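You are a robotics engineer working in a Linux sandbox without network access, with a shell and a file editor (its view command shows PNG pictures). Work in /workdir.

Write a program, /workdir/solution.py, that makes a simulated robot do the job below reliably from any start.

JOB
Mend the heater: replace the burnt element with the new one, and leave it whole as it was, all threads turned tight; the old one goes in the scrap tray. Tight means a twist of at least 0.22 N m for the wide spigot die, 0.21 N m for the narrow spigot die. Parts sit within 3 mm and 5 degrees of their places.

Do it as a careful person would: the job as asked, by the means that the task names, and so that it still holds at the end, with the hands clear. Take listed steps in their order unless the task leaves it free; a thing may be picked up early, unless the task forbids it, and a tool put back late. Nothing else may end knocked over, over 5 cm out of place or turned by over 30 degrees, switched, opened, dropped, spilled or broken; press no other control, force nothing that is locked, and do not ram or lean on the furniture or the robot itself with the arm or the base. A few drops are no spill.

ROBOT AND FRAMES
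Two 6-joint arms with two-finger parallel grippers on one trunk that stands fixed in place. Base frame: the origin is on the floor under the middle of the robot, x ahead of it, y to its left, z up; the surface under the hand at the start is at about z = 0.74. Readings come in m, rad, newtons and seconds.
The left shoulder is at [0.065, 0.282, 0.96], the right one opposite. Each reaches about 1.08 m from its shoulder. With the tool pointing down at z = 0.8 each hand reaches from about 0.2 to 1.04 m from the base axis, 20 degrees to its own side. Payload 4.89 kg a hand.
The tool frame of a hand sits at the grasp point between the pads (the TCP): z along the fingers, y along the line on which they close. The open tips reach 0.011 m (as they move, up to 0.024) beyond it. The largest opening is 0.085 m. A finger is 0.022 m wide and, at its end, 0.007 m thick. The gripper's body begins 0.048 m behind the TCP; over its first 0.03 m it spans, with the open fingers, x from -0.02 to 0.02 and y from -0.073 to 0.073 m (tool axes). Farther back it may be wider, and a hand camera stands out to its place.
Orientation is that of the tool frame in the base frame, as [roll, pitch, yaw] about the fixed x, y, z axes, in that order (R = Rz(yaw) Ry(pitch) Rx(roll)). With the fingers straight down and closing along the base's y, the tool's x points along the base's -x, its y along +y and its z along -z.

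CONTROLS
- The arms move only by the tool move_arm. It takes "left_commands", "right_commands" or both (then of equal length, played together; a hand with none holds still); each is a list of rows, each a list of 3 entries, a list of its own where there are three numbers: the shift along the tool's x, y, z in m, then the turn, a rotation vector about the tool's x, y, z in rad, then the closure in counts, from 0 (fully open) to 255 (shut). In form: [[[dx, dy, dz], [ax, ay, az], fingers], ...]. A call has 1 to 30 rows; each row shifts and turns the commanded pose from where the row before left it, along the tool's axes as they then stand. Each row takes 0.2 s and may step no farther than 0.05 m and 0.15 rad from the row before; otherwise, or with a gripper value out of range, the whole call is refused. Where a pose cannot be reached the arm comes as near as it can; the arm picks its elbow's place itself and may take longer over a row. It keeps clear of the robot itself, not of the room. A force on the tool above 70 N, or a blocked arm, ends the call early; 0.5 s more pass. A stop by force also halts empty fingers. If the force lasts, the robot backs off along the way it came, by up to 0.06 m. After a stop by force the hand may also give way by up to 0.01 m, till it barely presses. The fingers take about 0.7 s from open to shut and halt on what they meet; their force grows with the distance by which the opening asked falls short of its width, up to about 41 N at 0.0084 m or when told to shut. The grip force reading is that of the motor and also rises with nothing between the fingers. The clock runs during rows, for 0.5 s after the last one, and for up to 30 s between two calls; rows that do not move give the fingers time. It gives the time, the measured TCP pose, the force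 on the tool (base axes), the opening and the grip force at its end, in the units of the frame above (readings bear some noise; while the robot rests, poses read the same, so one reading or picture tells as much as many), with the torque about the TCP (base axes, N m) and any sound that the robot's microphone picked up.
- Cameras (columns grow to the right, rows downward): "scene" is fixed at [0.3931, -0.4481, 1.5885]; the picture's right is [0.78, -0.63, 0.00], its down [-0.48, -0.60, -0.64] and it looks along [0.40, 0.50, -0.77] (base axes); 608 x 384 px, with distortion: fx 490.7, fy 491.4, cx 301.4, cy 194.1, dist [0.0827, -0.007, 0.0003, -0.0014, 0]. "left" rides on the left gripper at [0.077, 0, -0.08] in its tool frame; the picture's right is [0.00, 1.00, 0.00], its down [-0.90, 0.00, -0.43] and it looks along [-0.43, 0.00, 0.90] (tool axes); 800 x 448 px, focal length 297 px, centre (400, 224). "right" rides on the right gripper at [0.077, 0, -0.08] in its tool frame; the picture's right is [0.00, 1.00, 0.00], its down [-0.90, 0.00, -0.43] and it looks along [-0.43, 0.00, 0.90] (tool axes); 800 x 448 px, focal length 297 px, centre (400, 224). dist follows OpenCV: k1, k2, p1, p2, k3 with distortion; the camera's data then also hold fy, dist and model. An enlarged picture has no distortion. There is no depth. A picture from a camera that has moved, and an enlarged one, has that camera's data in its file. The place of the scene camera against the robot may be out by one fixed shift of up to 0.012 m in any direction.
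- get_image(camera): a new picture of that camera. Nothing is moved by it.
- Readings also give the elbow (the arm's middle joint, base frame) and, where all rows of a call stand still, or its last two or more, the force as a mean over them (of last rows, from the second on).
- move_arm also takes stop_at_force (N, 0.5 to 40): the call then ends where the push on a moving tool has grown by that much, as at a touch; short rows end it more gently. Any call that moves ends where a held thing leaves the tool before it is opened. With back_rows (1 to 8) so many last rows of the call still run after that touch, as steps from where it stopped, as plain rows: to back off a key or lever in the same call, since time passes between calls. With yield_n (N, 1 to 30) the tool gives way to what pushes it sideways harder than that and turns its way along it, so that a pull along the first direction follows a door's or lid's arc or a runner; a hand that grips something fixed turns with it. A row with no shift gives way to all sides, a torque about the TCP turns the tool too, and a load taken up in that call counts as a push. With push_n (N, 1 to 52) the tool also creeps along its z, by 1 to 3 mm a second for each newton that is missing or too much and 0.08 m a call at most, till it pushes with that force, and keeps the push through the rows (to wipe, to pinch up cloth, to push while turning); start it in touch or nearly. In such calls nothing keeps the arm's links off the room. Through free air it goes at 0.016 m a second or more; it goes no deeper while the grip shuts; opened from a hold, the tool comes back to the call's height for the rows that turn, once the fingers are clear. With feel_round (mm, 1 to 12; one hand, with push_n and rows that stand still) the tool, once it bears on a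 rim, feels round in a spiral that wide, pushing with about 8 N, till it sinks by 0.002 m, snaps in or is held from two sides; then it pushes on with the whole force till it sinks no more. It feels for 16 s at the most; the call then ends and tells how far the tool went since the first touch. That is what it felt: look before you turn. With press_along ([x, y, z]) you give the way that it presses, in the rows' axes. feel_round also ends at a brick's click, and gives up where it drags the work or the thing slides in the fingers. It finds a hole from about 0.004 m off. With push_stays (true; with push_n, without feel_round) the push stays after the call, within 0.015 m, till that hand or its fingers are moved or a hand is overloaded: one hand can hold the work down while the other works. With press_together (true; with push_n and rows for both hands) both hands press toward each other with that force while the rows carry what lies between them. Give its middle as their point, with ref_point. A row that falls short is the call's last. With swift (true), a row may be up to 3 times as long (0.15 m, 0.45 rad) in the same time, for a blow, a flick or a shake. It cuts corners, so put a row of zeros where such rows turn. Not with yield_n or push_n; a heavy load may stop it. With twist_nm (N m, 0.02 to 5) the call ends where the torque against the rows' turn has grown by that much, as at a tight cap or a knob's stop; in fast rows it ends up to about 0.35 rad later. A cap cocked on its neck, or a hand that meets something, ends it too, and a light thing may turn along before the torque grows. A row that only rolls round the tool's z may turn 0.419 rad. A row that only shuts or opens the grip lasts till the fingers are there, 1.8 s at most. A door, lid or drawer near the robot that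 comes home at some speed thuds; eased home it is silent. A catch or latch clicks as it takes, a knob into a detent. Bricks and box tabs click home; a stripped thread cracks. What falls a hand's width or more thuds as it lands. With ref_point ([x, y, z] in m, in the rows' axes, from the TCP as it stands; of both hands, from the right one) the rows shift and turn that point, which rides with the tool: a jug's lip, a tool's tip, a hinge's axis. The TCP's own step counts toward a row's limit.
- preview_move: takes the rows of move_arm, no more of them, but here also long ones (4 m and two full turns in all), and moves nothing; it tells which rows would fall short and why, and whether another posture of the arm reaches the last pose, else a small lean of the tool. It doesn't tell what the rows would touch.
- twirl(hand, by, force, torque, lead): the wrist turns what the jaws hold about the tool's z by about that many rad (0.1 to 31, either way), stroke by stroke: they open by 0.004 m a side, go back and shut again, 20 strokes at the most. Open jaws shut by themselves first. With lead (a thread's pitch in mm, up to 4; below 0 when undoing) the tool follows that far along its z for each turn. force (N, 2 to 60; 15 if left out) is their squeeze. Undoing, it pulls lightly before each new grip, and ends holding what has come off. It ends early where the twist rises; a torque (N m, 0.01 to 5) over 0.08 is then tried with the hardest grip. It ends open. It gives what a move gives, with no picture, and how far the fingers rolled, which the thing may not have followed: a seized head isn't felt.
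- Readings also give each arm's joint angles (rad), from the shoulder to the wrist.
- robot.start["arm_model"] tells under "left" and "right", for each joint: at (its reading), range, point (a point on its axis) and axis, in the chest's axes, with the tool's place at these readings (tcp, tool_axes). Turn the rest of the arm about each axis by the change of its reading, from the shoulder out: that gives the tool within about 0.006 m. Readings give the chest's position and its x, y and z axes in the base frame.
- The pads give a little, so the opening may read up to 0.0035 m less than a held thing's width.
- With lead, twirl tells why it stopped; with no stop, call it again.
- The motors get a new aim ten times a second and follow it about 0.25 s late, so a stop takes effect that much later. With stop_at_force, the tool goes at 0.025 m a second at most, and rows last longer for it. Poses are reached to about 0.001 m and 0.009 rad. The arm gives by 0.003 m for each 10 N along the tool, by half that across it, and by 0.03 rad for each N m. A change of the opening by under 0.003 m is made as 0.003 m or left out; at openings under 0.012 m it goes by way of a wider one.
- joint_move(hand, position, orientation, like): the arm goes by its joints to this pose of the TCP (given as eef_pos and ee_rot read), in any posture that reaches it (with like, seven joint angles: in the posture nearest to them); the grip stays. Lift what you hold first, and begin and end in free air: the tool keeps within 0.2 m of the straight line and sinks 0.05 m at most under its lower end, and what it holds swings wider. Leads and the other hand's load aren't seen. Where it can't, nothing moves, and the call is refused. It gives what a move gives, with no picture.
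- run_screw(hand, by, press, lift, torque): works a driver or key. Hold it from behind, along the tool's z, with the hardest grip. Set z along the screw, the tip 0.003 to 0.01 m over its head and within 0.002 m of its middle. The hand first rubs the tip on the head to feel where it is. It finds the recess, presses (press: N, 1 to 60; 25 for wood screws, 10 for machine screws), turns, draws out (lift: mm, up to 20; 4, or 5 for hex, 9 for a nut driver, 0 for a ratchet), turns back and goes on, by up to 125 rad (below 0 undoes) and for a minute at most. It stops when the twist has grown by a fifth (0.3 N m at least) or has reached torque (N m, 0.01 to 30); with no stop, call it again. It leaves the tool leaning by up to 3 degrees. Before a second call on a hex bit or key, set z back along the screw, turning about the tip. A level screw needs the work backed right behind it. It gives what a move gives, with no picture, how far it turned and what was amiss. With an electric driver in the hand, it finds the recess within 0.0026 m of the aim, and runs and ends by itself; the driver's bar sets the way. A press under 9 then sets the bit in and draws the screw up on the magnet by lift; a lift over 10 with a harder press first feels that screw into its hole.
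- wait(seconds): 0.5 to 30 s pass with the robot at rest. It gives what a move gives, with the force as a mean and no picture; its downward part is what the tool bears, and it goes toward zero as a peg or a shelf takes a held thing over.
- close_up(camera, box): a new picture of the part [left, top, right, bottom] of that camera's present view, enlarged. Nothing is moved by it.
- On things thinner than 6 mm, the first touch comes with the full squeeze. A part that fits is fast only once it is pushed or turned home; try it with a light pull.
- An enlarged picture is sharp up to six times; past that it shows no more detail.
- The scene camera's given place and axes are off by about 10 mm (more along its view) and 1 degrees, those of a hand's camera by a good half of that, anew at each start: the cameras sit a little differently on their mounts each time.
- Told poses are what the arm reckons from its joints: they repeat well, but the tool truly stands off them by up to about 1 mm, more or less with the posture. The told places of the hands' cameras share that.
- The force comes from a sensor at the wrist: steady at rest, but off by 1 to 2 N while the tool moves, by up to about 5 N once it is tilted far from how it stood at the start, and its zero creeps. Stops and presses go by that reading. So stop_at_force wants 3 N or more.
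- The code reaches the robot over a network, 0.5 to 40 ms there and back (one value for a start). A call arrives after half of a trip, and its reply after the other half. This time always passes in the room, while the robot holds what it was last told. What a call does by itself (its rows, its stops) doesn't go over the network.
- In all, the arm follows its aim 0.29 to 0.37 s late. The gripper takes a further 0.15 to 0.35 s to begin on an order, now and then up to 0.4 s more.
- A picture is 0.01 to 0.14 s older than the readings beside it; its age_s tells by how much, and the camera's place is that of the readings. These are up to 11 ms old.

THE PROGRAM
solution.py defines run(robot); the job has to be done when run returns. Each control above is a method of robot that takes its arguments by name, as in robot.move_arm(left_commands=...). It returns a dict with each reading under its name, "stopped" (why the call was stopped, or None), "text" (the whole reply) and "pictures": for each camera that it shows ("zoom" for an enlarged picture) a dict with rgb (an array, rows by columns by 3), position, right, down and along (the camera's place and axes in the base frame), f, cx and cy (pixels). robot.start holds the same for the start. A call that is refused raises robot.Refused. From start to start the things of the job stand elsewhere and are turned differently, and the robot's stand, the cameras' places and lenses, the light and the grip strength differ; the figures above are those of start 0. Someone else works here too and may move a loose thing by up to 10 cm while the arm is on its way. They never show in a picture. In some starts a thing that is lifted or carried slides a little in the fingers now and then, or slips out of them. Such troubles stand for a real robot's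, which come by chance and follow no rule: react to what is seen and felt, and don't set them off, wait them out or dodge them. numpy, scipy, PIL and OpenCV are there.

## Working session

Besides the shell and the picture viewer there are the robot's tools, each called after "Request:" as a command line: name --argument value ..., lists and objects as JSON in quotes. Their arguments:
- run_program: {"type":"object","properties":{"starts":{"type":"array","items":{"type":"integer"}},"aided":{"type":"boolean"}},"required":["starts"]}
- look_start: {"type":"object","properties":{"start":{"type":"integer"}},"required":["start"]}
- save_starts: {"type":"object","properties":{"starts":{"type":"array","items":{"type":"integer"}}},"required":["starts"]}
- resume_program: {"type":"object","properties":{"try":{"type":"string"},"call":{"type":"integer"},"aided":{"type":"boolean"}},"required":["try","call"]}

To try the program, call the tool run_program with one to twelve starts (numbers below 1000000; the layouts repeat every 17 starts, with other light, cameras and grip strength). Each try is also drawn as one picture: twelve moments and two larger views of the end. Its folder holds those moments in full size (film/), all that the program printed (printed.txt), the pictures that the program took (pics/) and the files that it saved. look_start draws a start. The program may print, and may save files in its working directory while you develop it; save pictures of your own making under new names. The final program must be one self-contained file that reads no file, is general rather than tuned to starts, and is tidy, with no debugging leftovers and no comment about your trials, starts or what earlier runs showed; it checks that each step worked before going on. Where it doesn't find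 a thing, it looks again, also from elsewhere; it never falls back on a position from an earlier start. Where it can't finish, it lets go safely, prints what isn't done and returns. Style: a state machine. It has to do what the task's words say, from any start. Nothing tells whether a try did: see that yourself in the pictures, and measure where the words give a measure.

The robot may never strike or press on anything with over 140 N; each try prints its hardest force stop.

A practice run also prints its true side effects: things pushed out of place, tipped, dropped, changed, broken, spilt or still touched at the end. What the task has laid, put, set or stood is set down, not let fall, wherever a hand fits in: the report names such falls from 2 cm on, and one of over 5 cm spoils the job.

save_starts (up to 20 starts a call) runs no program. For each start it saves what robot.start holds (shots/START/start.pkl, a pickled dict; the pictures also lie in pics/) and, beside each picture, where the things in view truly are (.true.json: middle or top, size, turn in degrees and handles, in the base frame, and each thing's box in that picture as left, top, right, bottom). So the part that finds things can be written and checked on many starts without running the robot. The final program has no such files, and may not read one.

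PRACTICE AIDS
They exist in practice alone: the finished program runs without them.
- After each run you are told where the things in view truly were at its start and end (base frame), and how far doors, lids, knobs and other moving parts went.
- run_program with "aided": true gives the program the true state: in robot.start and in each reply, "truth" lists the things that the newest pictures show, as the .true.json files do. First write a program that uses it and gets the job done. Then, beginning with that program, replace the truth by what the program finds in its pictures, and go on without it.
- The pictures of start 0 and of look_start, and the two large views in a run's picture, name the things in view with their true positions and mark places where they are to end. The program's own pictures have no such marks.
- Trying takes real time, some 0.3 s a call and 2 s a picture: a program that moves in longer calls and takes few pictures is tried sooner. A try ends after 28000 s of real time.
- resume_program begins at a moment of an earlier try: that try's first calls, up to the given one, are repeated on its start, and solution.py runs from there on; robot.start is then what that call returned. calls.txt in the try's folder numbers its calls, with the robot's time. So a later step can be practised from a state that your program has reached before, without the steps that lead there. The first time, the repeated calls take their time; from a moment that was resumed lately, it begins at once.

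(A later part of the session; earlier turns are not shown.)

```bash
cd /workdir && ls -la . dev runs && cat dev/p0_head.py dev/p1_shape.py
```

```text
.:
total 36
drwxr-xr-x  7 agent agent 4096 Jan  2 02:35 .
drwxr-xr-x 22 root  root  4096 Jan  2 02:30 ..
drwxr-xr-x  2 agent agent 4096 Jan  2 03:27 dev
drwxr-xr-x  2 agent agent 4096 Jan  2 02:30 pics
drwxr-xr-x 10 agent agent 4096 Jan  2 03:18 runs
drwxr-xr-x 19 agent agent 4096 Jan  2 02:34 shots
-rw-r--r--  1 agent agent 7637 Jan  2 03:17 solution.py
drwxr-xr-x  3 agent agent 4096 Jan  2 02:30 start0

dev:
total 64
drwxr-xr-x 2 agent agent 4096 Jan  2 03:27 .
drwxr-xr-x 7 agent agent 4096 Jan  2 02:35 ..
-rw-r--r-- 1 agent agent 4794 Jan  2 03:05 base.py
-rw-r--r-- 1 agent agent  474 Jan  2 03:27 cal1.pkl
-rw-r--r-- 1 agent agent 2843 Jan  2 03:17 e1.py
-rw-r--r-- 1 agent agent  468 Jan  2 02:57 grid.py
-rw-r--r-- 1 agent agent 3240 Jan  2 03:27 lib.py
-rw-r--r-- 1 agent agent 1300 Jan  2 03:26 p0_head.py
-rw-r--r-- 1 agent agent 4279 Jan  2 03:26 p1_shape.py
-rw-r--r-- 1 agent agent 2880 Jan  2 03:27 p2_parts.py
-rw-r--r-- 1 agent agent 6917 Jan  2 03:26 p3_vision.py
-rw-r--r-- 1 agent agent 1816 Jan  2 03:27 t1.py

runs:
total 40
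drwxr-xr-x 10 agent agent 4096 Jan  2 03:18 .
drwxr-xr-x  7 agent agent 4096 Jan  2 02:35 ..
drwxr-xr-x  4 agent agent 4096 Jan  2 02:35 002_start1
drwxr-xr-x  4 agent agent 4096 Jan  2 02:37 003_start1
drwxr-xr-x  4 agent agent 4096 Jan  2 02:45 004_start1
drwxr-xr-x  4 agent agent 4096 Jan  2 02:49 005_start1
drwxr-xr-x  4 agent agent 4096 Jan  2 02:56 006_start1
drwxr-xr-x  4 agent agent 4096 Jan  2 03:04 007_start1
drwxr-xr-x  4 agent agent 4096 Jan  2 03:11 008_start1
drwxr-xr-x  4 agent agent 4096 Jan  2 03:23 009_start1
import math

import cv2
import numpy as np
from scipy.spatial.transform import Rotation

MM = 0.001


# ---------------------------------------------------------------- poses

def rot(axis, angle):
    return Rotation.from_rotvec(np.asarray(axis, float) * angle).as_matrix()


def pose(position=(0, 0, 0), rotation=None):
    T = np.eye(4)
    T[:3, 3] = position
    if rotation is not None:
        T[:3, :3] = rotation
    return T


def flat_pose(x, y, z, yaw=0.0):
    return pose((x, y, z), rot((0, 0, 1), yaw))


def nudge(step):
    """The pose for a 6-vector of shift and rotation vector."""
    return pose(step[:3], Rotation.from_rotvec(step[3:]).as_matrix())


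def offset(A, B):
    """The 6-vector that takes pose A to pose B, in A's axes."""
    D = inverse(A) @ B
    return np.r_[D[:3, 3], Rotation.from_matrix(D[:3, :3]).as_rotvec()]


def inverse(T):
    return pose(-T[:3, :3].T @ T[:3, 3], T[:3, :3].T)


def moved(T, shift):
    return pose(T[:3, 3] + shift, T[:3, :3])


def apply(T, points):
    return np.asarray(points, float) @ T[:3, :3].T + T[:3, 3]


def heading(T):
    return math.atan2(T[1, 0], T[0, 0])


def wrap(angle):
    return (angle + math.pi) % (2 * math.pi) - math.pi


def unit(v):
    return v / np.maximum(np.linalg.norm(v, axis=-1, keepdims=True), 1e-12)


# ---------------------------------------------------------------- shapes

class Shape:
    """Edges, round rods and convex solids of a rigid thing. Built in mm, kept in m."""

    def __init__(self):
        self.points = np.zeros((0, 3))
        self.tangents = np.zeros((0, 3))
        self.radii = np.zeros(0)
        self.solids = []
        self.corners = np.zeros((0, 3))
        self.labels = []  #DEV

    def _add(self, points, tangents, radius=0.0):
        self.points = np.vstack([self.points, points * MM])
        self.tangents = np.vstack([self.tangents, unit(tangents)])
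        self.radii = np.r_[self.radii, np.full(len(points), radius * MM)]
        self.labels += [len(set(self.labels))] * len(points)  #DEV

    def line(self, a, b, radius=0.0, step=2.5):
        """A straight edge, or with a radius the two outlines of a rod."""
        a, b = np.array(a, float), np.array(b, float)
        n = max(1, round(np.linalg.norm(b - a) / step))
        points = a + np.outer((np.arange(n) + 0.5) / n, b - a)
        for r in {radius, -radius}:
            self._add(points, np.tile(b - a, (n, 1)), r)

    def rim(self, corners, z, closed=True):
        corners = [(x, y, z) for x, y in corners]
        for a, b in zip(corners, corners[1:] + corners[:closed]):
            self.line(a, b)

    def arc(self, x, y, z, r, start=0.0, sweep=2 * math.pi, radius=0.0, step=2.0):
        n = max(8, round(r * sweep / step))
        a = start + sweep * (np.arange(n) + 0.5) / n
        c, s, zero = np.cos(a), np.sin(a), np.zeros(n)
        for side in {radius, -radius}:
            self._add(np.c_[x + r * c, y + r * s, zero + z], np.c_[-s, c, zero], side)

    def prism(self, corners, low, high):
        """A convex solid over an anticlockwise outline; it hides the edges behind it."""
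        a = np.array(corners, float) * MM
        d = unit(np.roll(a, -1, 0) - a)
        normals = np.c_[d[:, 1], -d[:, 0], np.zeros(len(a))]
        sides = np.c_[normals, (normals[:, :2] * a).sum(1)]
        self.solids.append(np.vstack([sides, [0, 0, 1, high * MM], [0, 0, -1, -low * MM]]))
        for z in (low, high):
            self.corners = np.vstack([self.corners, np.c_[a, np.full(len(a), z * MM)]])

    def post(self, x, y, r, low, high):
        a = np.arange(16) * math.pi / 8
        self.prism(np.c_[x + r * np.cos(a), y + r * np.sin(a)], low, high)

    def join(self, other, T):
        self.points = np.vstack([self.points, apply(T, other.points)])
        self.tangents = np.vstack([self.tangents, other.tangents @ T[:3, :3].T])
        self.radii = np.r_[self.radii, other.radii]
        self.solids += [move_solid(T, s) for s in other.solids]
        self.corners = np.vstack([self.corners, apply(T, other.corners)])
        self.labels += [l + 100 * (1 + max(self.labels + [-100]) // 100) for l in other.labels]  #DEV
        return self

    def seen_from(self, eye):
        """The edge points for an eye at this place in the shape's own frame."""
        sight = eye - self.points
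        sight -= self.tangents * (sight * self.tangents).sum(1, keepdims=True)
        sine = np.abs(self.radii) / np.maximum(np.linalg.norm(sight, axis=1), 0.03)
        sight = unit(sight)
        across = np.cross(self.tangents, sight) * (self.radii * np.sqrt(1 - sine ** 2))[:, None]
        return self.points + across + sight * (np.abs(self.radii) * sine)[:, None]


def move_solid(T, planes):
    normals = planes[:, :3] @ T[:3, :3].T
    return np.c_[normals, planes[:, 3] + normals @ T[:3, 3]]


def hidden(points, eye, solids, skin):
    """Which points have a solid, grown by skin, between them and the eye."""
    out = np.zeros(len(points), bool)
    for planes in solids:
        outside = points @ planes[:, :3].T - planes[:, 3] - skin
        rate = (eye - points) @ planes[:, :3].T
        t = -outside / np.where(np.abs(rate) < 1e-9, 1e-9, rate)
        enter = np.where(rate < 0, t, 0.0).max(1).clip(0)
        leave = np.where(rate >= 0, t, 1.0).min(1).clip(None, 1)
        out |= enter < leave
    return out


def box(x0, x1, y0, y1):
    return [(x0, y0), (x1, y0), (x1, y1), (x0, y1)]


def mirrored(half):
    """The anticlockwise outline whose left half, from tail to nose, is given."""
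    return [(x, -y) for x, y in half] + half[::-1]
```

```bash
cd /workdir && cat dev/p2_parts.py dev/p3_vision.py dev/lib.py
```

```text
# The heater's frame: x towards its nose, z up, the origin under the wide die's stud.

STUD_PITCH = 66
PLATE_SIDE = [(-52, 26), (-38, 26), (78, 21.6), (92, 15.6), (98, 8.6)]


def die_shape(r):
    s = Shape()
    s.arc(0, 0, 30, r - 2)
    s.arc(0, 0, 28, r)
    s.arc(0, 0, 0, r + 1)
    s.line((0, 0, 13), (0, 0, 28), radius=r)
    s.line((0, 0, 0), (0, 0, 11), radius=r + 1)
    s.post(0, 0, r, 0, 28)
    s.post(0, 0, r + 1, 0, 11)
    s.post(0, 0, r - 2, 28, 30)
    return s


def plate_shape():
    s = Shape()
    outline = mirrored(PLATE_SIDE)
    s.rim(outline, 9.7)
    s.rim(outline, 0.3)
    for x in (0, STUD_PITCH):
        s.arc(x, 0, 10, 4.6, step=0.8)
    s.prism(outline, 0, 10)
    return s


def shield_shape():
    s = Shape()
    s.rim(box(-26, 26, -28, 28), 22.5)
    for y in (-28, 28):
        s.line((-26, y, 0), (26, y, 0))
        for x in (-26, 26):
            s.line((x, y, 0), (x, y, 22))
    for x in (-19, 0, 19):
        for y in range(-20, 21, 10):
            s.arc(x, y, 22.5, 2)
    s.prism(box(-26, 26, -28, 28), 21, 22.5)
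    s.prism(box(-26, 26, -28, -26.6), 0, 22)
    s.prism(box(-26, 26, 26.6, 28), 0, 22)
    return s


def element_shape():
    s = Shape()
    block, bend = box(-8, 8, -20, 20), 140
    s.rim(block, 21.8)
    s.rim(block, 0.2)
    for x, y in block:
        s.line((x, y, 1), (x, y, 21))
    for y in (-13, 13):
        s.line((8, y, 4), (bend, y, 4), radius=4, step=4)
        s.prism(box(8, bend + 10, y - 2.8, y + 2.8), 1.2, 6.8)
    s.arc(bend, 0, 4, 13, -math.pi / 2, math.pi, radius=4, step=2.5)
    s.prism(block, 0, 22)
    s.prism(box(bend + 10.2, bend + 15.8, -8, 8), 1.2, 6.8)
    return s


def grooved_shape():
    s = Shape()
    outline = mirrored([(-56.5, 26)] + PLATE_SIDE[1:])
    s.rim(outline, 13.8, closed=False)
    s.rim(outline, 0.2, closed=False)
    tail = [(-56.5, 26), (-96, 26), (-96, -26), (-56.5, -26)]
    s.rim(tail, 5.8, closed=False)
    s.rim(tail, 0.2, closed=False)
    for r, x in ((8.3, -52), (17.7, -56.5)):
        s.arc(71, 0, 14, r, -math.pi / 2, math.pi)
        for y in (-r, r):
            s.line((x, y, 14), (71, y, 14), step=4)
    s.line((-52, -8.3, 14), (-52, 8.3, 14), step=1.5)
    for y in (-1, 1):
        s.line((-56.5, 17.7 * y, 14), (-56.5, 26 * y, 14), step=1.5)
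    for x in (0, STUD_PITCH):
        s.arc(x, 0, 34, 3, step=0.8)
        s.line((x, 0, 15), (x, 0, 32), radius=4, step=1.5)
        s.post(x, 0, 3.7, 14, 33)
    s.prism(outline, 0, 14)
    s.prism(box(-96, -56.5, -26, 26), 0, 6)
    return s


def tray_shape():
    s = Shape()
    for z, grow in ((25, 0), (25, -3), (0, 0)):
        for side in (-1, 1):
            s.line((-95, side * (45 + grow), z), (95, side * (45 + grow), z), step=5)
            s.line((side * (105 + grow), -35, z), (side * (105 + grow), 35, z), step=4)
    s.prism(box(-105, 105, -45, 45), 0, 25)
    return s


# ---------------------------------------------------------------- pictures and fitting

class View:
    """One picture of a hand's camera, with the solids that may stand in its way."""

    def __init__(self, picture, mount_error, blinds=()):
        self.rgb = picture["rgb"]
        axes = np.stack([picture["right"], picture["down"], picture["along"]], 1)
        self.told = pose(picture["position"], Rotation.from_matrix(axes).as_matrix())
        self.camera = self.told @ mount_error
        self.focal = np.array([picture["f"], picture.get("fy", picture["f"])])
        self.centre = np.array([picture["cx"], picture["cy"]]) - 0.5
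        self.dist = picture.get("dist")
        self.blinds = list(blinds)
        self.smooth = cv2.GaussianBlur(np.sqrt(self.rgb.astype(np.float32) + 8) * 16, (0, 0), 0.8)

    @property
    def eye(self):
        return self.camera[:3, 3]

    def project(self, points, camera=None):
        local = apply(inverse(self.camera if camera is None else camera), points)
        xy = local[..., :2] / np.maximum(local[..., 2:], 1e-3)
        if self.dist is not None:
            k1, k2, p1, p2, k3 = self.dist
            x, y = np.clip(xy[..., 0], -2, 2), np.clip(xy[..., 1], -2, 2)
            r2 = x * x + y * y
            k = 1 + r2 * (k1 + r2 * (k2 + r2 * k3))
            xy = np.stack([x * k + 2 * p1 * x * y + p2 * (r2 + 2 * x * x),
                           y * k + 2 * p2 * x * y + p1 * (r2 + 2 * y * y)], -1)
        return xy * self.focal + self.centre

    def inside(self, pixels, margin=3):
        h, w = self.rgb.shape[:2]
        return ((pixels > margin) & (pixels < (w - 1 - margin, h - 1 - margin))).all(-1)

    def sample(self, pixels, image=None):
        pixels = np.clip(pixels, -9, 9000).astype(np.float32)
        return cv2.remap(self.smooth if image is None else image, pixels[..., 0], pixels[..., 1],
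                         cv2.INTER_LINEAR, borderMode=cv2.BORDER_REPLICATE)


class Edges:
    """The edge points of a shape that a view shows, and the picture's edges beside them."""

    def __init__(self, view, shape, T, reach):
        eye = apply(inverse(T), view.eye)
        local = shape.seen_from(eye)
        world = apply(T, local)
        pixels = view.project(world)
        keep = view.inside(pixels)
        keep[keep] = ~(hidden(local[keep], eye, shape.solids, -0.4 * MM)
                       | hidden(world[keep], view.eye, view.blinds, 1.5 * MM))
        self.view, self.local, self.pixels = view, local[keep], pixels[keep]
        self.count = int(keep.sum())
        self.keep = keep  #DEV
        if self.count == 0:
            return
        world = world[keep]
        along = unit(view.project(world + shape.tangents[keep] @ T[:3, :3].T * 1e-4) - self.pixels)
        self.normals = np.c_[along[:, 1], -along[:, 0]]
        self.scale = view.focal[0] / apply(inverse(view.camera), world)[:, 2]
        self._search(along, reach)

    def _search(self, along, reach):
        span = math.ceil(reach * np.median(self.scale)) + 2
        steps = np.arange(-span - 1, span + 1.25, 0.5)
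        line = self.pixels[:, None] + steps[None, :, None] * self.normals[:, None]
        before, middle, after = (self.view.sample(line + k * along[:, None]) for k in (-1.2, 0, 1.2))
        profile = (before + middle + after) / 3
        slope = np.linalg.norm(profile[:, 2:] - profile[:, :-2], axis=2)
        slant = np.linalg.norm(after - before, axis=2)[:, 1:-1] / 2.4
        left, peak, right = slope[:, :-2], slope[:, 1:-1], slope[:, 2:]
        is_peak = (peak >= left) & (peak > right) & (peak > 2.0) & (slant[:, 1:-1] < 0.5 * peak + 1.0)
        where = steps[2:-2] + 0.25 * (right - left) / np.maximum(2 * peak - left - right, 1e-6) * is_peak
        strength = is_peak * peak ** 2 / (peak ** 2 + 6.0 ** 2)
        near = np.exp(-2.0 * (where / (reach * self.scale[:, None] + 1.5)) ** 2)
        best = (strength * near * peak ** 0.25).argmax(1)
        rows = np.arange(self.count)
        self.found = where[rows, best]
        self.strength = strength[rows, best]

    def misses(self, T, camera):
        """How far the found edges lie from the shape's, in pixels."""
        shift = self.view.project(apply(T, self.local), camera) - self.pixels
        return self.found - (shift * self.normals).sum(1)


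class Fit:
    """Fits a shape's pose to the edges in some views, and on request the camera's mount too.

    The spread says how far the pose may be from the guess, as six standard deviations in the
    shape's own axes. The quality is the share of the expected edges that the pictures bear out.
    """

    def __init__(self, shape, guess, views, spread, reach=3 * MM, mount_spread=None):
        self.shape, self.guess, self.views = shape, guess, views
        self.spread = np.r_[spread, [] if mount_spread is None else mount_spread]
        self.x = np.zeros(len(self.spread))
        self.mount_guess = inverse(views[0].told) @ views[0].camera
        reaches = []
        while reach > 0.6 * MM:
            reaches.append(reach)
            reach *= 0.7
        for reach in reaches + [0.6 * MM] * 2:
            self._improve(reach)
        self.pose = self._pose(self.x)
        edges = self._edges(0.6 * MM)
        self.count = sum(e.count for e in edges)
        hits = sum((e.strength * (np.abs(e.found) < 0.7 + 0.4 * MM * e.scale)).sum() for e in edges)
        self.quality = hits / max(self.count, 1)
        self.share = self.count / len(views) / len(shape.points)

    def _pose(self, x):
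        return self.guess @ nudge(x[:6])

    def _mount(self, x):
        return self.mount_guess @ nudge(x[6:]) if len(x) > 6 else self.mount_guess

    def _edges(self, reach):
        self.mount_error = self._mount(self.x)
        for view in self.views:
            view.camera = view.told @ self.mount_error
        edges = (Edges(view, self.shape, self._pose(self.x), reach) for view in self.views)
        return [e for e in edges if e.count]

    def _improve(self, reach):
        edges = self._edges(reach)
        if not edges:
            return

        def misses(x):
            T, mount = self._pose(x), self._mount(x)
            return np.concatenate([e.misses(T, e.view.told @ mount) for e in edges])

        scale = np.concatenate([e.scale for e in edges])
        strength = np.concatenate([e.strength for e in edges])
        r = misses(self.x)
        J = np.stack([(r - misses(self.x + 1e-6 * d)) / 1e-6 for d in np.eye(len(self.x))], 1)
        noise, width = 1.0 + 0.5 * MM * scale, 0.4 + 0.35 * reach * scale
        prior, step = self.spread ** -2.0, np.zeros(len(self.x))
        for _ in range(5):
            weight = strength / noise ** 2 / (1 + ((r - J @ step) / width) ** 2) ** 2
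            step = np.linalg.solve(J.T @ (J * weight[:, None]) + np.diag(prior),
                                   J.T @ (weight * r) - prior * self.x)
        self.x = self.x + step
import glob, pickle, os, sys
for _f in sorted(glob.glob('/workdir/dev/p[0-9]_*.py')): exec(compile(open(_f).read(), _f, 'exec'))
np.set_printoptions(precision=4, suppress=True, linewidth=160)
def loadpic(f): return pickle.load(open(f, 'rb'))['pic']
def overlay(view, items, scale=1, reach=0.6e-3):
    im = cv2.resize(view.rgb[..., ::-1], None, fx=scale, fy=scale, interpolation=cv2.INTER_CUBIC).copy()
    for shape, T in items:
        e = Edges(view, shape, T, reach)
        for i in range(e.count):
            ok = e.strength[i] > 0.3 and abs(e.found[i]) < 0.7 + 0.4e-3 * e.scale[i]
            p = ((e.pixels[i] + 0.5) * scale - 0.5) * 8
            cv2.circle(im, (int(p[0]), int(p[1])), 9, (0, 255, 0) if ok else (0, 0, 255), -1, cv2.LINE_AA, 3)
    return im
def rectify(view, T, z, x0, x1, y0, y1, res, grid=5):
    xs = np.arange(x0, x1, res); ys = np.arange(y1, y0, -res)
    P = np.stack([*np.meshgrid(xs, ys), np.full((len(ys), len(xs)), z)], -1) * MM
    im = view.sample(view.project(apply(T, P)), view.rgb)[..., ::-1].copy()
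    if grid:
        for x in range(int(math.ceil(x0 / grid)) * grid, int(x1), grid):
            for y in range(int(math.ceil(y0 / grid)) * grid, int(y1), grid):
                cv2.circle(im, (round((x - x0) / res), round((y1 - y) / res)), 1, (0, 0, 255) if x % 10 == 0 and y % 10 == 0 else (255, 0, 0), -1)
            if x % 10 == 0: cv2.putText(im, str(x), (round((x - x0) / res) - 10, 12), 0, 0.4, (0, 255, 255), 1)
        for y in range(int(math.ceil(y0 / 10)) * 10, int(y1), 10): cv2.putText(im, str(y), (0, round((y1 - y) / res) + 4), 0, 0.4, (0, 255, 255), 1)
    return im
def tile(ims, nc, f):
    h = max(i.shape[0] for i in ims); w = max(i.shape[1] for i in ims)
    ims = [np.pad(i, ((0, h - i.shape[0]), (0, w - i.shape[1]), (0, 0))) for i in ims]
    while len(ims) % nc: ims.append(np.zeros_like(ims[0]))
    cv2.imwrite(f, np.vstack([np.hstack(ims[i:i + nc]) for i in range(0, len(ims), nc)]))
def fingers_old(T, gap):
    s = Shape(); h = gap / 2 / MM
    for k in (1, -1):
        for y0, y1, z0, z1, w in ((h, h + 8, -20, 24, 11), (h + 4, h + 24, -45, 2, 14), (h + 4, 75, -90, -20, 20)):
            s.prism(box(-w, w, min(k * y0, k * y1), max(k * y0, k * y1)), z0, z1)
    return [move_solid(T, p) for p in s.solids]
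def report(shape, items):
    """mean signed miss (mm, along image normal) per edge label"""
    acc = {}
    for view, T in items:
        e = Edges(view, shape, T, 1.0e-3)
        if not e.count: continue
        lab = np.array(shape.labels)[e.keep]
        J = np.stack([((view.project(apply(T, e.local + d * 1e-4)) - e.pixels) * e.normals).sum(1) / 0.1 for d in np.eye(3)], 1)
        for l in set(lab):
            m = (lab == l) & (e.strength > 0.3)
            if m.sum() >= 3:
                j = J[m].mean(0); k = np.abs(j[:2]).argmax()
                acc.setdefault(l, []).append('%s%+.1f(%d%%)' % ('xy'[k], np.median(e.found[m] / J[m, k]), 100 * m.sum() / (lab == l).sum()))
    L = np.array(shape.labels)
    for l in sorted(acc):
        p = shape.points[L == l] * 1000
        if np.linalg.norm(p[0] - p[-1]) > 2.5 * np.linalg.norm(p[0] - p[1]): print(l, p[0].round(0), p[-1].round(0), shape.radii[L == l][0] * 1000 or '', ' '.join(acc[l]))
```

```bash
cd /workdir && cat dev/base.py dev/e1.py dev/t1.py dev/grid.py
```

```text
import numpy as np, pickle, cv2, math
from scipy.spatial.transform import Rotation as Rot

def down(yaw=0.0):
    """tool pointing down; yaw=0: tool x along base -x"""
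    return Rot.from_euler('z', yaw).as_matrix() @ np.diag([-1.0, 1.0, -1.0])

def rx(a): return Rot.from_euler('x', a).as_matrix()
def ry(a): return Rot.from_euler('y', a).as_matrix()
def rz(a): return Rot.from_euler('z', a).as_matrix()

class Arm:
    def __init__(s, robot, name):
        s.r = robot; s.n = name
        s.last = robot.start
        s.p = np.array(robot.start[name + '_eef_pos'], float)
        s.R = Rot.from_euler('xyz', robot.start[name + '_ee_rot']).as_matrix()
        s.g = 0
    def sync(s):
        s.p = np.array(s.last[s.n + '_eef_pos'], float)
        s.R = Rot.from_euler('xyz', s.last[s.n + '_ee_rot']).as_matrix()
    def rows(s, p, R, g, step, astep):
        p = np.array(p, float)
        rv = Rot.from_matrix(s.R.T @ R).as_rotvec()
        n = max(1, int(math.ceil(np.linalg.norm(p - s.p) / step - 1e-9)), int(math.ceil(np.linalg.norm(rv) / astep - 1e-9)))
        out = []; Rc = s.R.copy()
        for i in range(n):
            out.append([(Rc.T @ ((p - s.p) / n)).tolist(), (rv / n).tolist(), int(g)])
            Rc = Rc @ Rot.from_rotvec(rv / n).as_matrix()
        return out
    def go(s, p=None, R=None, g=None, step=0.04, astep=0.14, hold=0, **kw):
        p = s.p if p is None else np.array(p, float)
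        R = s.R if R is None else R
        g = s.g if g is None else g
        rows = s.rows(p, R, g, step, astep) + [[[0,0,0],[0,0,0],int(g)]] * hold
        s.g = g
        for i in range(0, len(rows), 30):
            s.last = s.r.move_arm(**{s.n + '_commands': rows[i:i + 30]}, **kw)
            if s.last['stopped']:
                s.sync(); return s.last
        s.p = p; s.R = R
        return s.last
    def show(s, tag=''):
        l = s.last; n = s.n
        print(tag, 't', l['time_s'], 'cmd', np.round(s.p, 4), 'pos', l[n + '_eef_pos'], l[n + '_ee_rot'], 'F', l[n + '_contact_force'], 'T', l[n + '_ft_torque'], 'gap', l[n + '_finger_gap'], 'gf', l[n + '_grasp_force'], 'stop', l['stopped'])

def save(name, rep, cam):
    p = rep['pictures'][cam]
    cv2.imwrite(name + '.png', p['rgb'][..., ::-1])
    pickle.dump({'pic': p, 'rep': {k: v for k, v in rep.items() if k != 'pictures'}}, open(name + '.pkl', 'wb'))

def proj(pic, P):
    d = np.array(P, float) - pic['position']
    z = d @ pic['along']
    return np.stack([pic['cx'] + pic['f'] * (d @ pic['right']) / z, pic['cy'] + pic['f'] * (d @ pic['down']) / z], -1)

def campic(A):
    R = Rot.from_euler('xyz', A.last[A.n + '_ee_rot']).as_matrix(); p = np.array(A.last[A.n + '_eef_pos'])
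    return dict(position=p + R @ [0.077, 0, -0.08], right=R @ [0, 1, 0], down=R @ [-0.9026, 0, -0.4305], along=R @ [-0.4305, 0, 0.9026], f=297.2, cx=400, cy=224)

def zoom_at(A, P, half, name):
    c = campic(A); uv = proj(c, P)
    w = half * 297.2 / ((np.array(P) - c['position']) @ c['along']); h = w * 448 / 800
    box = [int(max(0, uv[0] - w)), int(max(0, uv[1] - h)), int(min(800, uv[0] + w)), int(min(448, uv[1] + h))]
    r = A.r.close_up(camera=A.n, box=box); save(name, r, 'zoom'); return r

def tr(A, *names):
    r = A.r.get_image(camera=A.n)
    for t in (r['truth']['things'] if isinstance(r['truth'], dict) else r['truth']):
        if any(t['name'].startswith(n) for n in names): print('   truth', t['name'], t.get('centre'), t['yaw'], t.get('tilt'), t.get('foot_top_z'))
    return r
def counts(gap): return int(np.clip(round(np.interp(gap, [0, .0185, .0312, .0385, .0451, .0524, .0583, .0724, .0851], [255, 200, 160, 140, 120, 100, 80, 40, 0])), 0, 255))
def tip(gap): return np.interp(gap, [0, .0185, .0312, .0385, .0451, .0524, .0583, .0724, .0851], [.0242, .0241, .0236, .0228, .0217, .0204, .0194, .0155, .0109])
def grip(A, g):
    A.g = g; A.last = A.r.move_arm(**{A.n + '_commands': [[[0,0,0],[0,0,0],g]]})
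def roll(A, ang, dz=0.0, step=0.41, **kw):
    n = int(math.ceil(abs(ang) / step))
    A.last = A.r.move_arm(**{A.n + '_commands': [[[0,0,dz/n],[0,0,ang/n],A.g]] * n}, **kw)
    if A.last['stopped']: A.sync()
    else:
        A.p = A.p + A.R[:, 2] * dz; A.R = A.R @ rz(ang)
def q7(A): return A.last[A.n + '_joint angles'][6]

def to(A, p=None, R=None, fine=True, **kw):
    A.sync(); p = A.p.copy() if p is None else np.array(p, float); R = A.R if R is None else R
    A.go(p, R, **kw)
    if fine and not A.last['stopped']:
        for k in range(2):
            A.sync()
            e = np.linalg.norm(A.p - p); a = np.linalg.norm(Rot.from_matrix(A.R.T @ R).as_rotvec())
            if e < 0.0004 and a < 0.004: break
            A.go(p, R)
    A.sync()

def extra(rep):
    return ' | '.join(l for l in rep['text'].split('\n') if not l.startswith(('left', 'right', 'chest', 'time')))
import time
def F(A): return np.array(A.last[A.n + '_contact_force'])
def brief(A, tag):
    l = A.last; print(tag, l['time_s'], l[A.n + '_eef_pos'], 'F', l[A.n + '_contact_force'], 'T', l[A.n + '_ft_torque'], extra(l)[:90])
def press(A):
    RR = down(math.pi/2)
    to(A, [0.6848, -0.028, 0.87], RR, g=255, fine=False); to(A, [0.6848, -0.028, 0.838], RR)
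    for k in range(14):
        A.go(A.p + [0, 0, -0.003], step=0.001)
        if F(A)[2] > 10: brief(A, 'push')
        if F(A)[2] > 40 or 'snap' in A.last['text']: break
    to(A, [0.6848, -0.028, 0.87], RR, fine=False); tr(A, 'perf', 'groov')
def run(robot):
    t0 = time.time()
    A = Arm(robot, 'right'); L = Arm(robot, 'left'); A.g = counts(0.07)
    RR = down(math.pi/2)
    press(A)
    th = math.radians(35); RH = rx(-th) @ down(-math.pi/2)
    c = np.array([0.6845, 0.026, 0.804]); P = c - RH @ [0.011, 0, 0.0242]
    to(A, [0.6848, -0.028, 0.87], RR, g=counts(0.07), fine=False); to(A, [0.6848, -0.028, 0.8165], RR); grip(A, 255)
    to(L, [0.6, 0.3, 0.95], down(), g=255, fine=False)
    to(L, P + [0, 0.03, 0.05], RH, fine=False); brief(L, 'L over'); to(L, P + [0, 0, 0.003], RH); brief(L, 'L at'); print(P)
    for k in range(10):
        L.go(L.p + [0, 0, -0.003], step=0.001); brief(L, 'L push')
        if F(L)[2] > 28: break
    save('hold', robot.get_image(camera='scene'), 'scene')
    for k in range(16):
        A.go(A.p + [0, 0, 0.0015], step=0.0015); brief(A, 'pull ' + str(A.last['left_contact_force']))
        if k > 2 and F(A)[2] > -1.5: break
    tr(A, 'perf', 'groov')
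    to(L, P + [0, 0.03, 0.05], RH, fine=False); to(L, [0.7, 0.3, 0.92], down(), fine=False)
    to(A, [0.6848, -0.028, 0.817], RR, step=0.003); grip(A, counts(0.07)); to(A, [0.6848, -0.028, 0.87], fine=False)
    press(A); to(A, [0.6, -0.3, 0.95], down(), fine=False)
    # wide die
    to(L, [0.76, 0.32, 0.85], down(), g=counts(0.054), fine=False); to(L, [0.76, 0.32, 0.785], down()); grip(L, 255)
    to(L, [0.76, 0.32, 0.875], fine=False); to(L, [0.6843, 0.040, 0.875], down(), fine=False); L.sync(); roll(L, -2.6)
    R = L.R.copy(); to(L, [0.6843, 0.040, 0.852], R); tr(L, 'wide', 'groov')
    for k in range(12):
        L.go(L.p + [0, 0, -0.0015], step=0.0015); brief(L, 'seat')
        if F(L)[2] > 4: break
    tr(L, 'wide')
    for k in range(8):
        roll(L, 5.2, 0.00103, twist_nm=0.12); brief(L, 'turned')
        if L.last['stopped']: break
        grip(L, counts(0.05)); roll(L, -5.2); grip(L, 255); brief(L, 'closed')
        if k < 2: tr(L, 'wide')
    tr(L, 'wide', 'groov'); print(q7(L))
    grip(L, counts(0.05)); roll(L, -1.5); grip(L, 255); brief(L, 'closed')
    for k in range(14):
        roll(L, 0.03); brief(L, 'tight %.3f' % q7(L))
        if abs(L.last['left_ft_torque'][2]) > 0.45: break
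    tr(L, 'wide', 'groov')
    print('real', time.time() - t0)
exec(open('/workdir/dev/lib.py').read())
M, H = pickle.load(open('/workdir/dev/cal1.pkl', 'rb'))
g = lambda r, n: View(loadpic(f'/workdir/runs/{r}_start1/{n}.pkl'), M)
flat = [.003, .003, .0002, 1e-3, 1e-3, .02]
S = Shape().join(die_shape(20), pose((0, 0, 0.024))).join(die_shape(15), pose((0.066, 0, 0.024))).join(shield_shape(), pose((-0.068, 0, 0.0075))).join(plate_shape(), pose((0, 0, 0.014)))
vs = [g('002', f'hz{k}') for k in range(6)]
for extra in ([], [g('003', n) for n in ('s0', 's1', 's2')]):
  for sz in (1e-5, 0.003):
    f = Fit(S, H, vs + extra, [.003, .003, sz, 1e-4, 1e-4, .01], reach=0.003, mount_spread=[.005] * 3 + [.01] * 3)
    print(f.quality, offset(flat_pose(0.684, 0.040, 0.780, math.pi / 2), f.pose), offset(np.eye(4), f.mount_error))
f = Fit(S, H, vs, [.003, .003, 1e-5, 1e-4, 1e-4, .01], reach=0.003, mount_spread=[.005] * 3 + [.01] * 3)
M, H = f.mount_error, f.pose
for n in ['hz%d' % k for k in range(6)] + ['h%d' % k for k in range(6)] + ['s0', 's1', 's2']:
    v = g('002' if n[0] == 'h' else '003', n)
    a = Fit(S, H, [v], [.003, .003, 1e-5, 1e-4, 1e-4, .01]); b = Fit(S, H, [v], [.003, .003, .003, 1e-4, 1e-4, .01])
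    print(n, round(a.quality, 2), (offset(H, a.pose) * 1000)[[0, 1, 5]].round(2), round(b.quality, 2), (offset(H, b.pose) * 1000)[[0, 1, 2, 5]].round(2))
vs = [g('002', f'hz{k}') for k in range(6)]
its = [(v, Fit(S, H, [v], [.003, .003, .003, 1e-4, 1e-4, .01]).pose) for v in vs]
report(S, its)
E = element_shape(); a = math.radians(87); T = flat_pose(0.747 + 0.075 * math.cos(a), -0.241 + 0.075 * math.sin(a), 0.75, a + math.pi)
vs = [g('003', 's3'), g('003', 's4')]
its = [(v, Fit(E, T, [v], [.003, .003, .001, 1e-3, 1e-3, .02]).pose) for v in vs]; print([offset(T, t) for v, t in its]); report(E, its)
pickle.dump((M, H), open('/workdir/dev/cal1.pkl', 'wb'))
import sys, cv2, numpy as np
out, nc, sc = sys.argv[1], int(sys.argv[2]), float(sys.argv[3])
ims = []
for f in sys.argv[4:]:
    im = cv2.imread(f); im = cv2.resize(im, (int(800 * sc), int(448 * sc)), interpolation=cv2.INTER_AREA)
    cv2.putText(im, f.split('/')[-1][:-4], (4, 16), 0, 0.5, (0, 255, 255), 1); ims.append(im)
while len(ims) % nc: ims.append(np.zeros_like(ims[0]))
cv2.imwrite(out, np.vstack([np.hstack(ims[i:i + nc]) for i in range(0, len(ims), nc)]))
```

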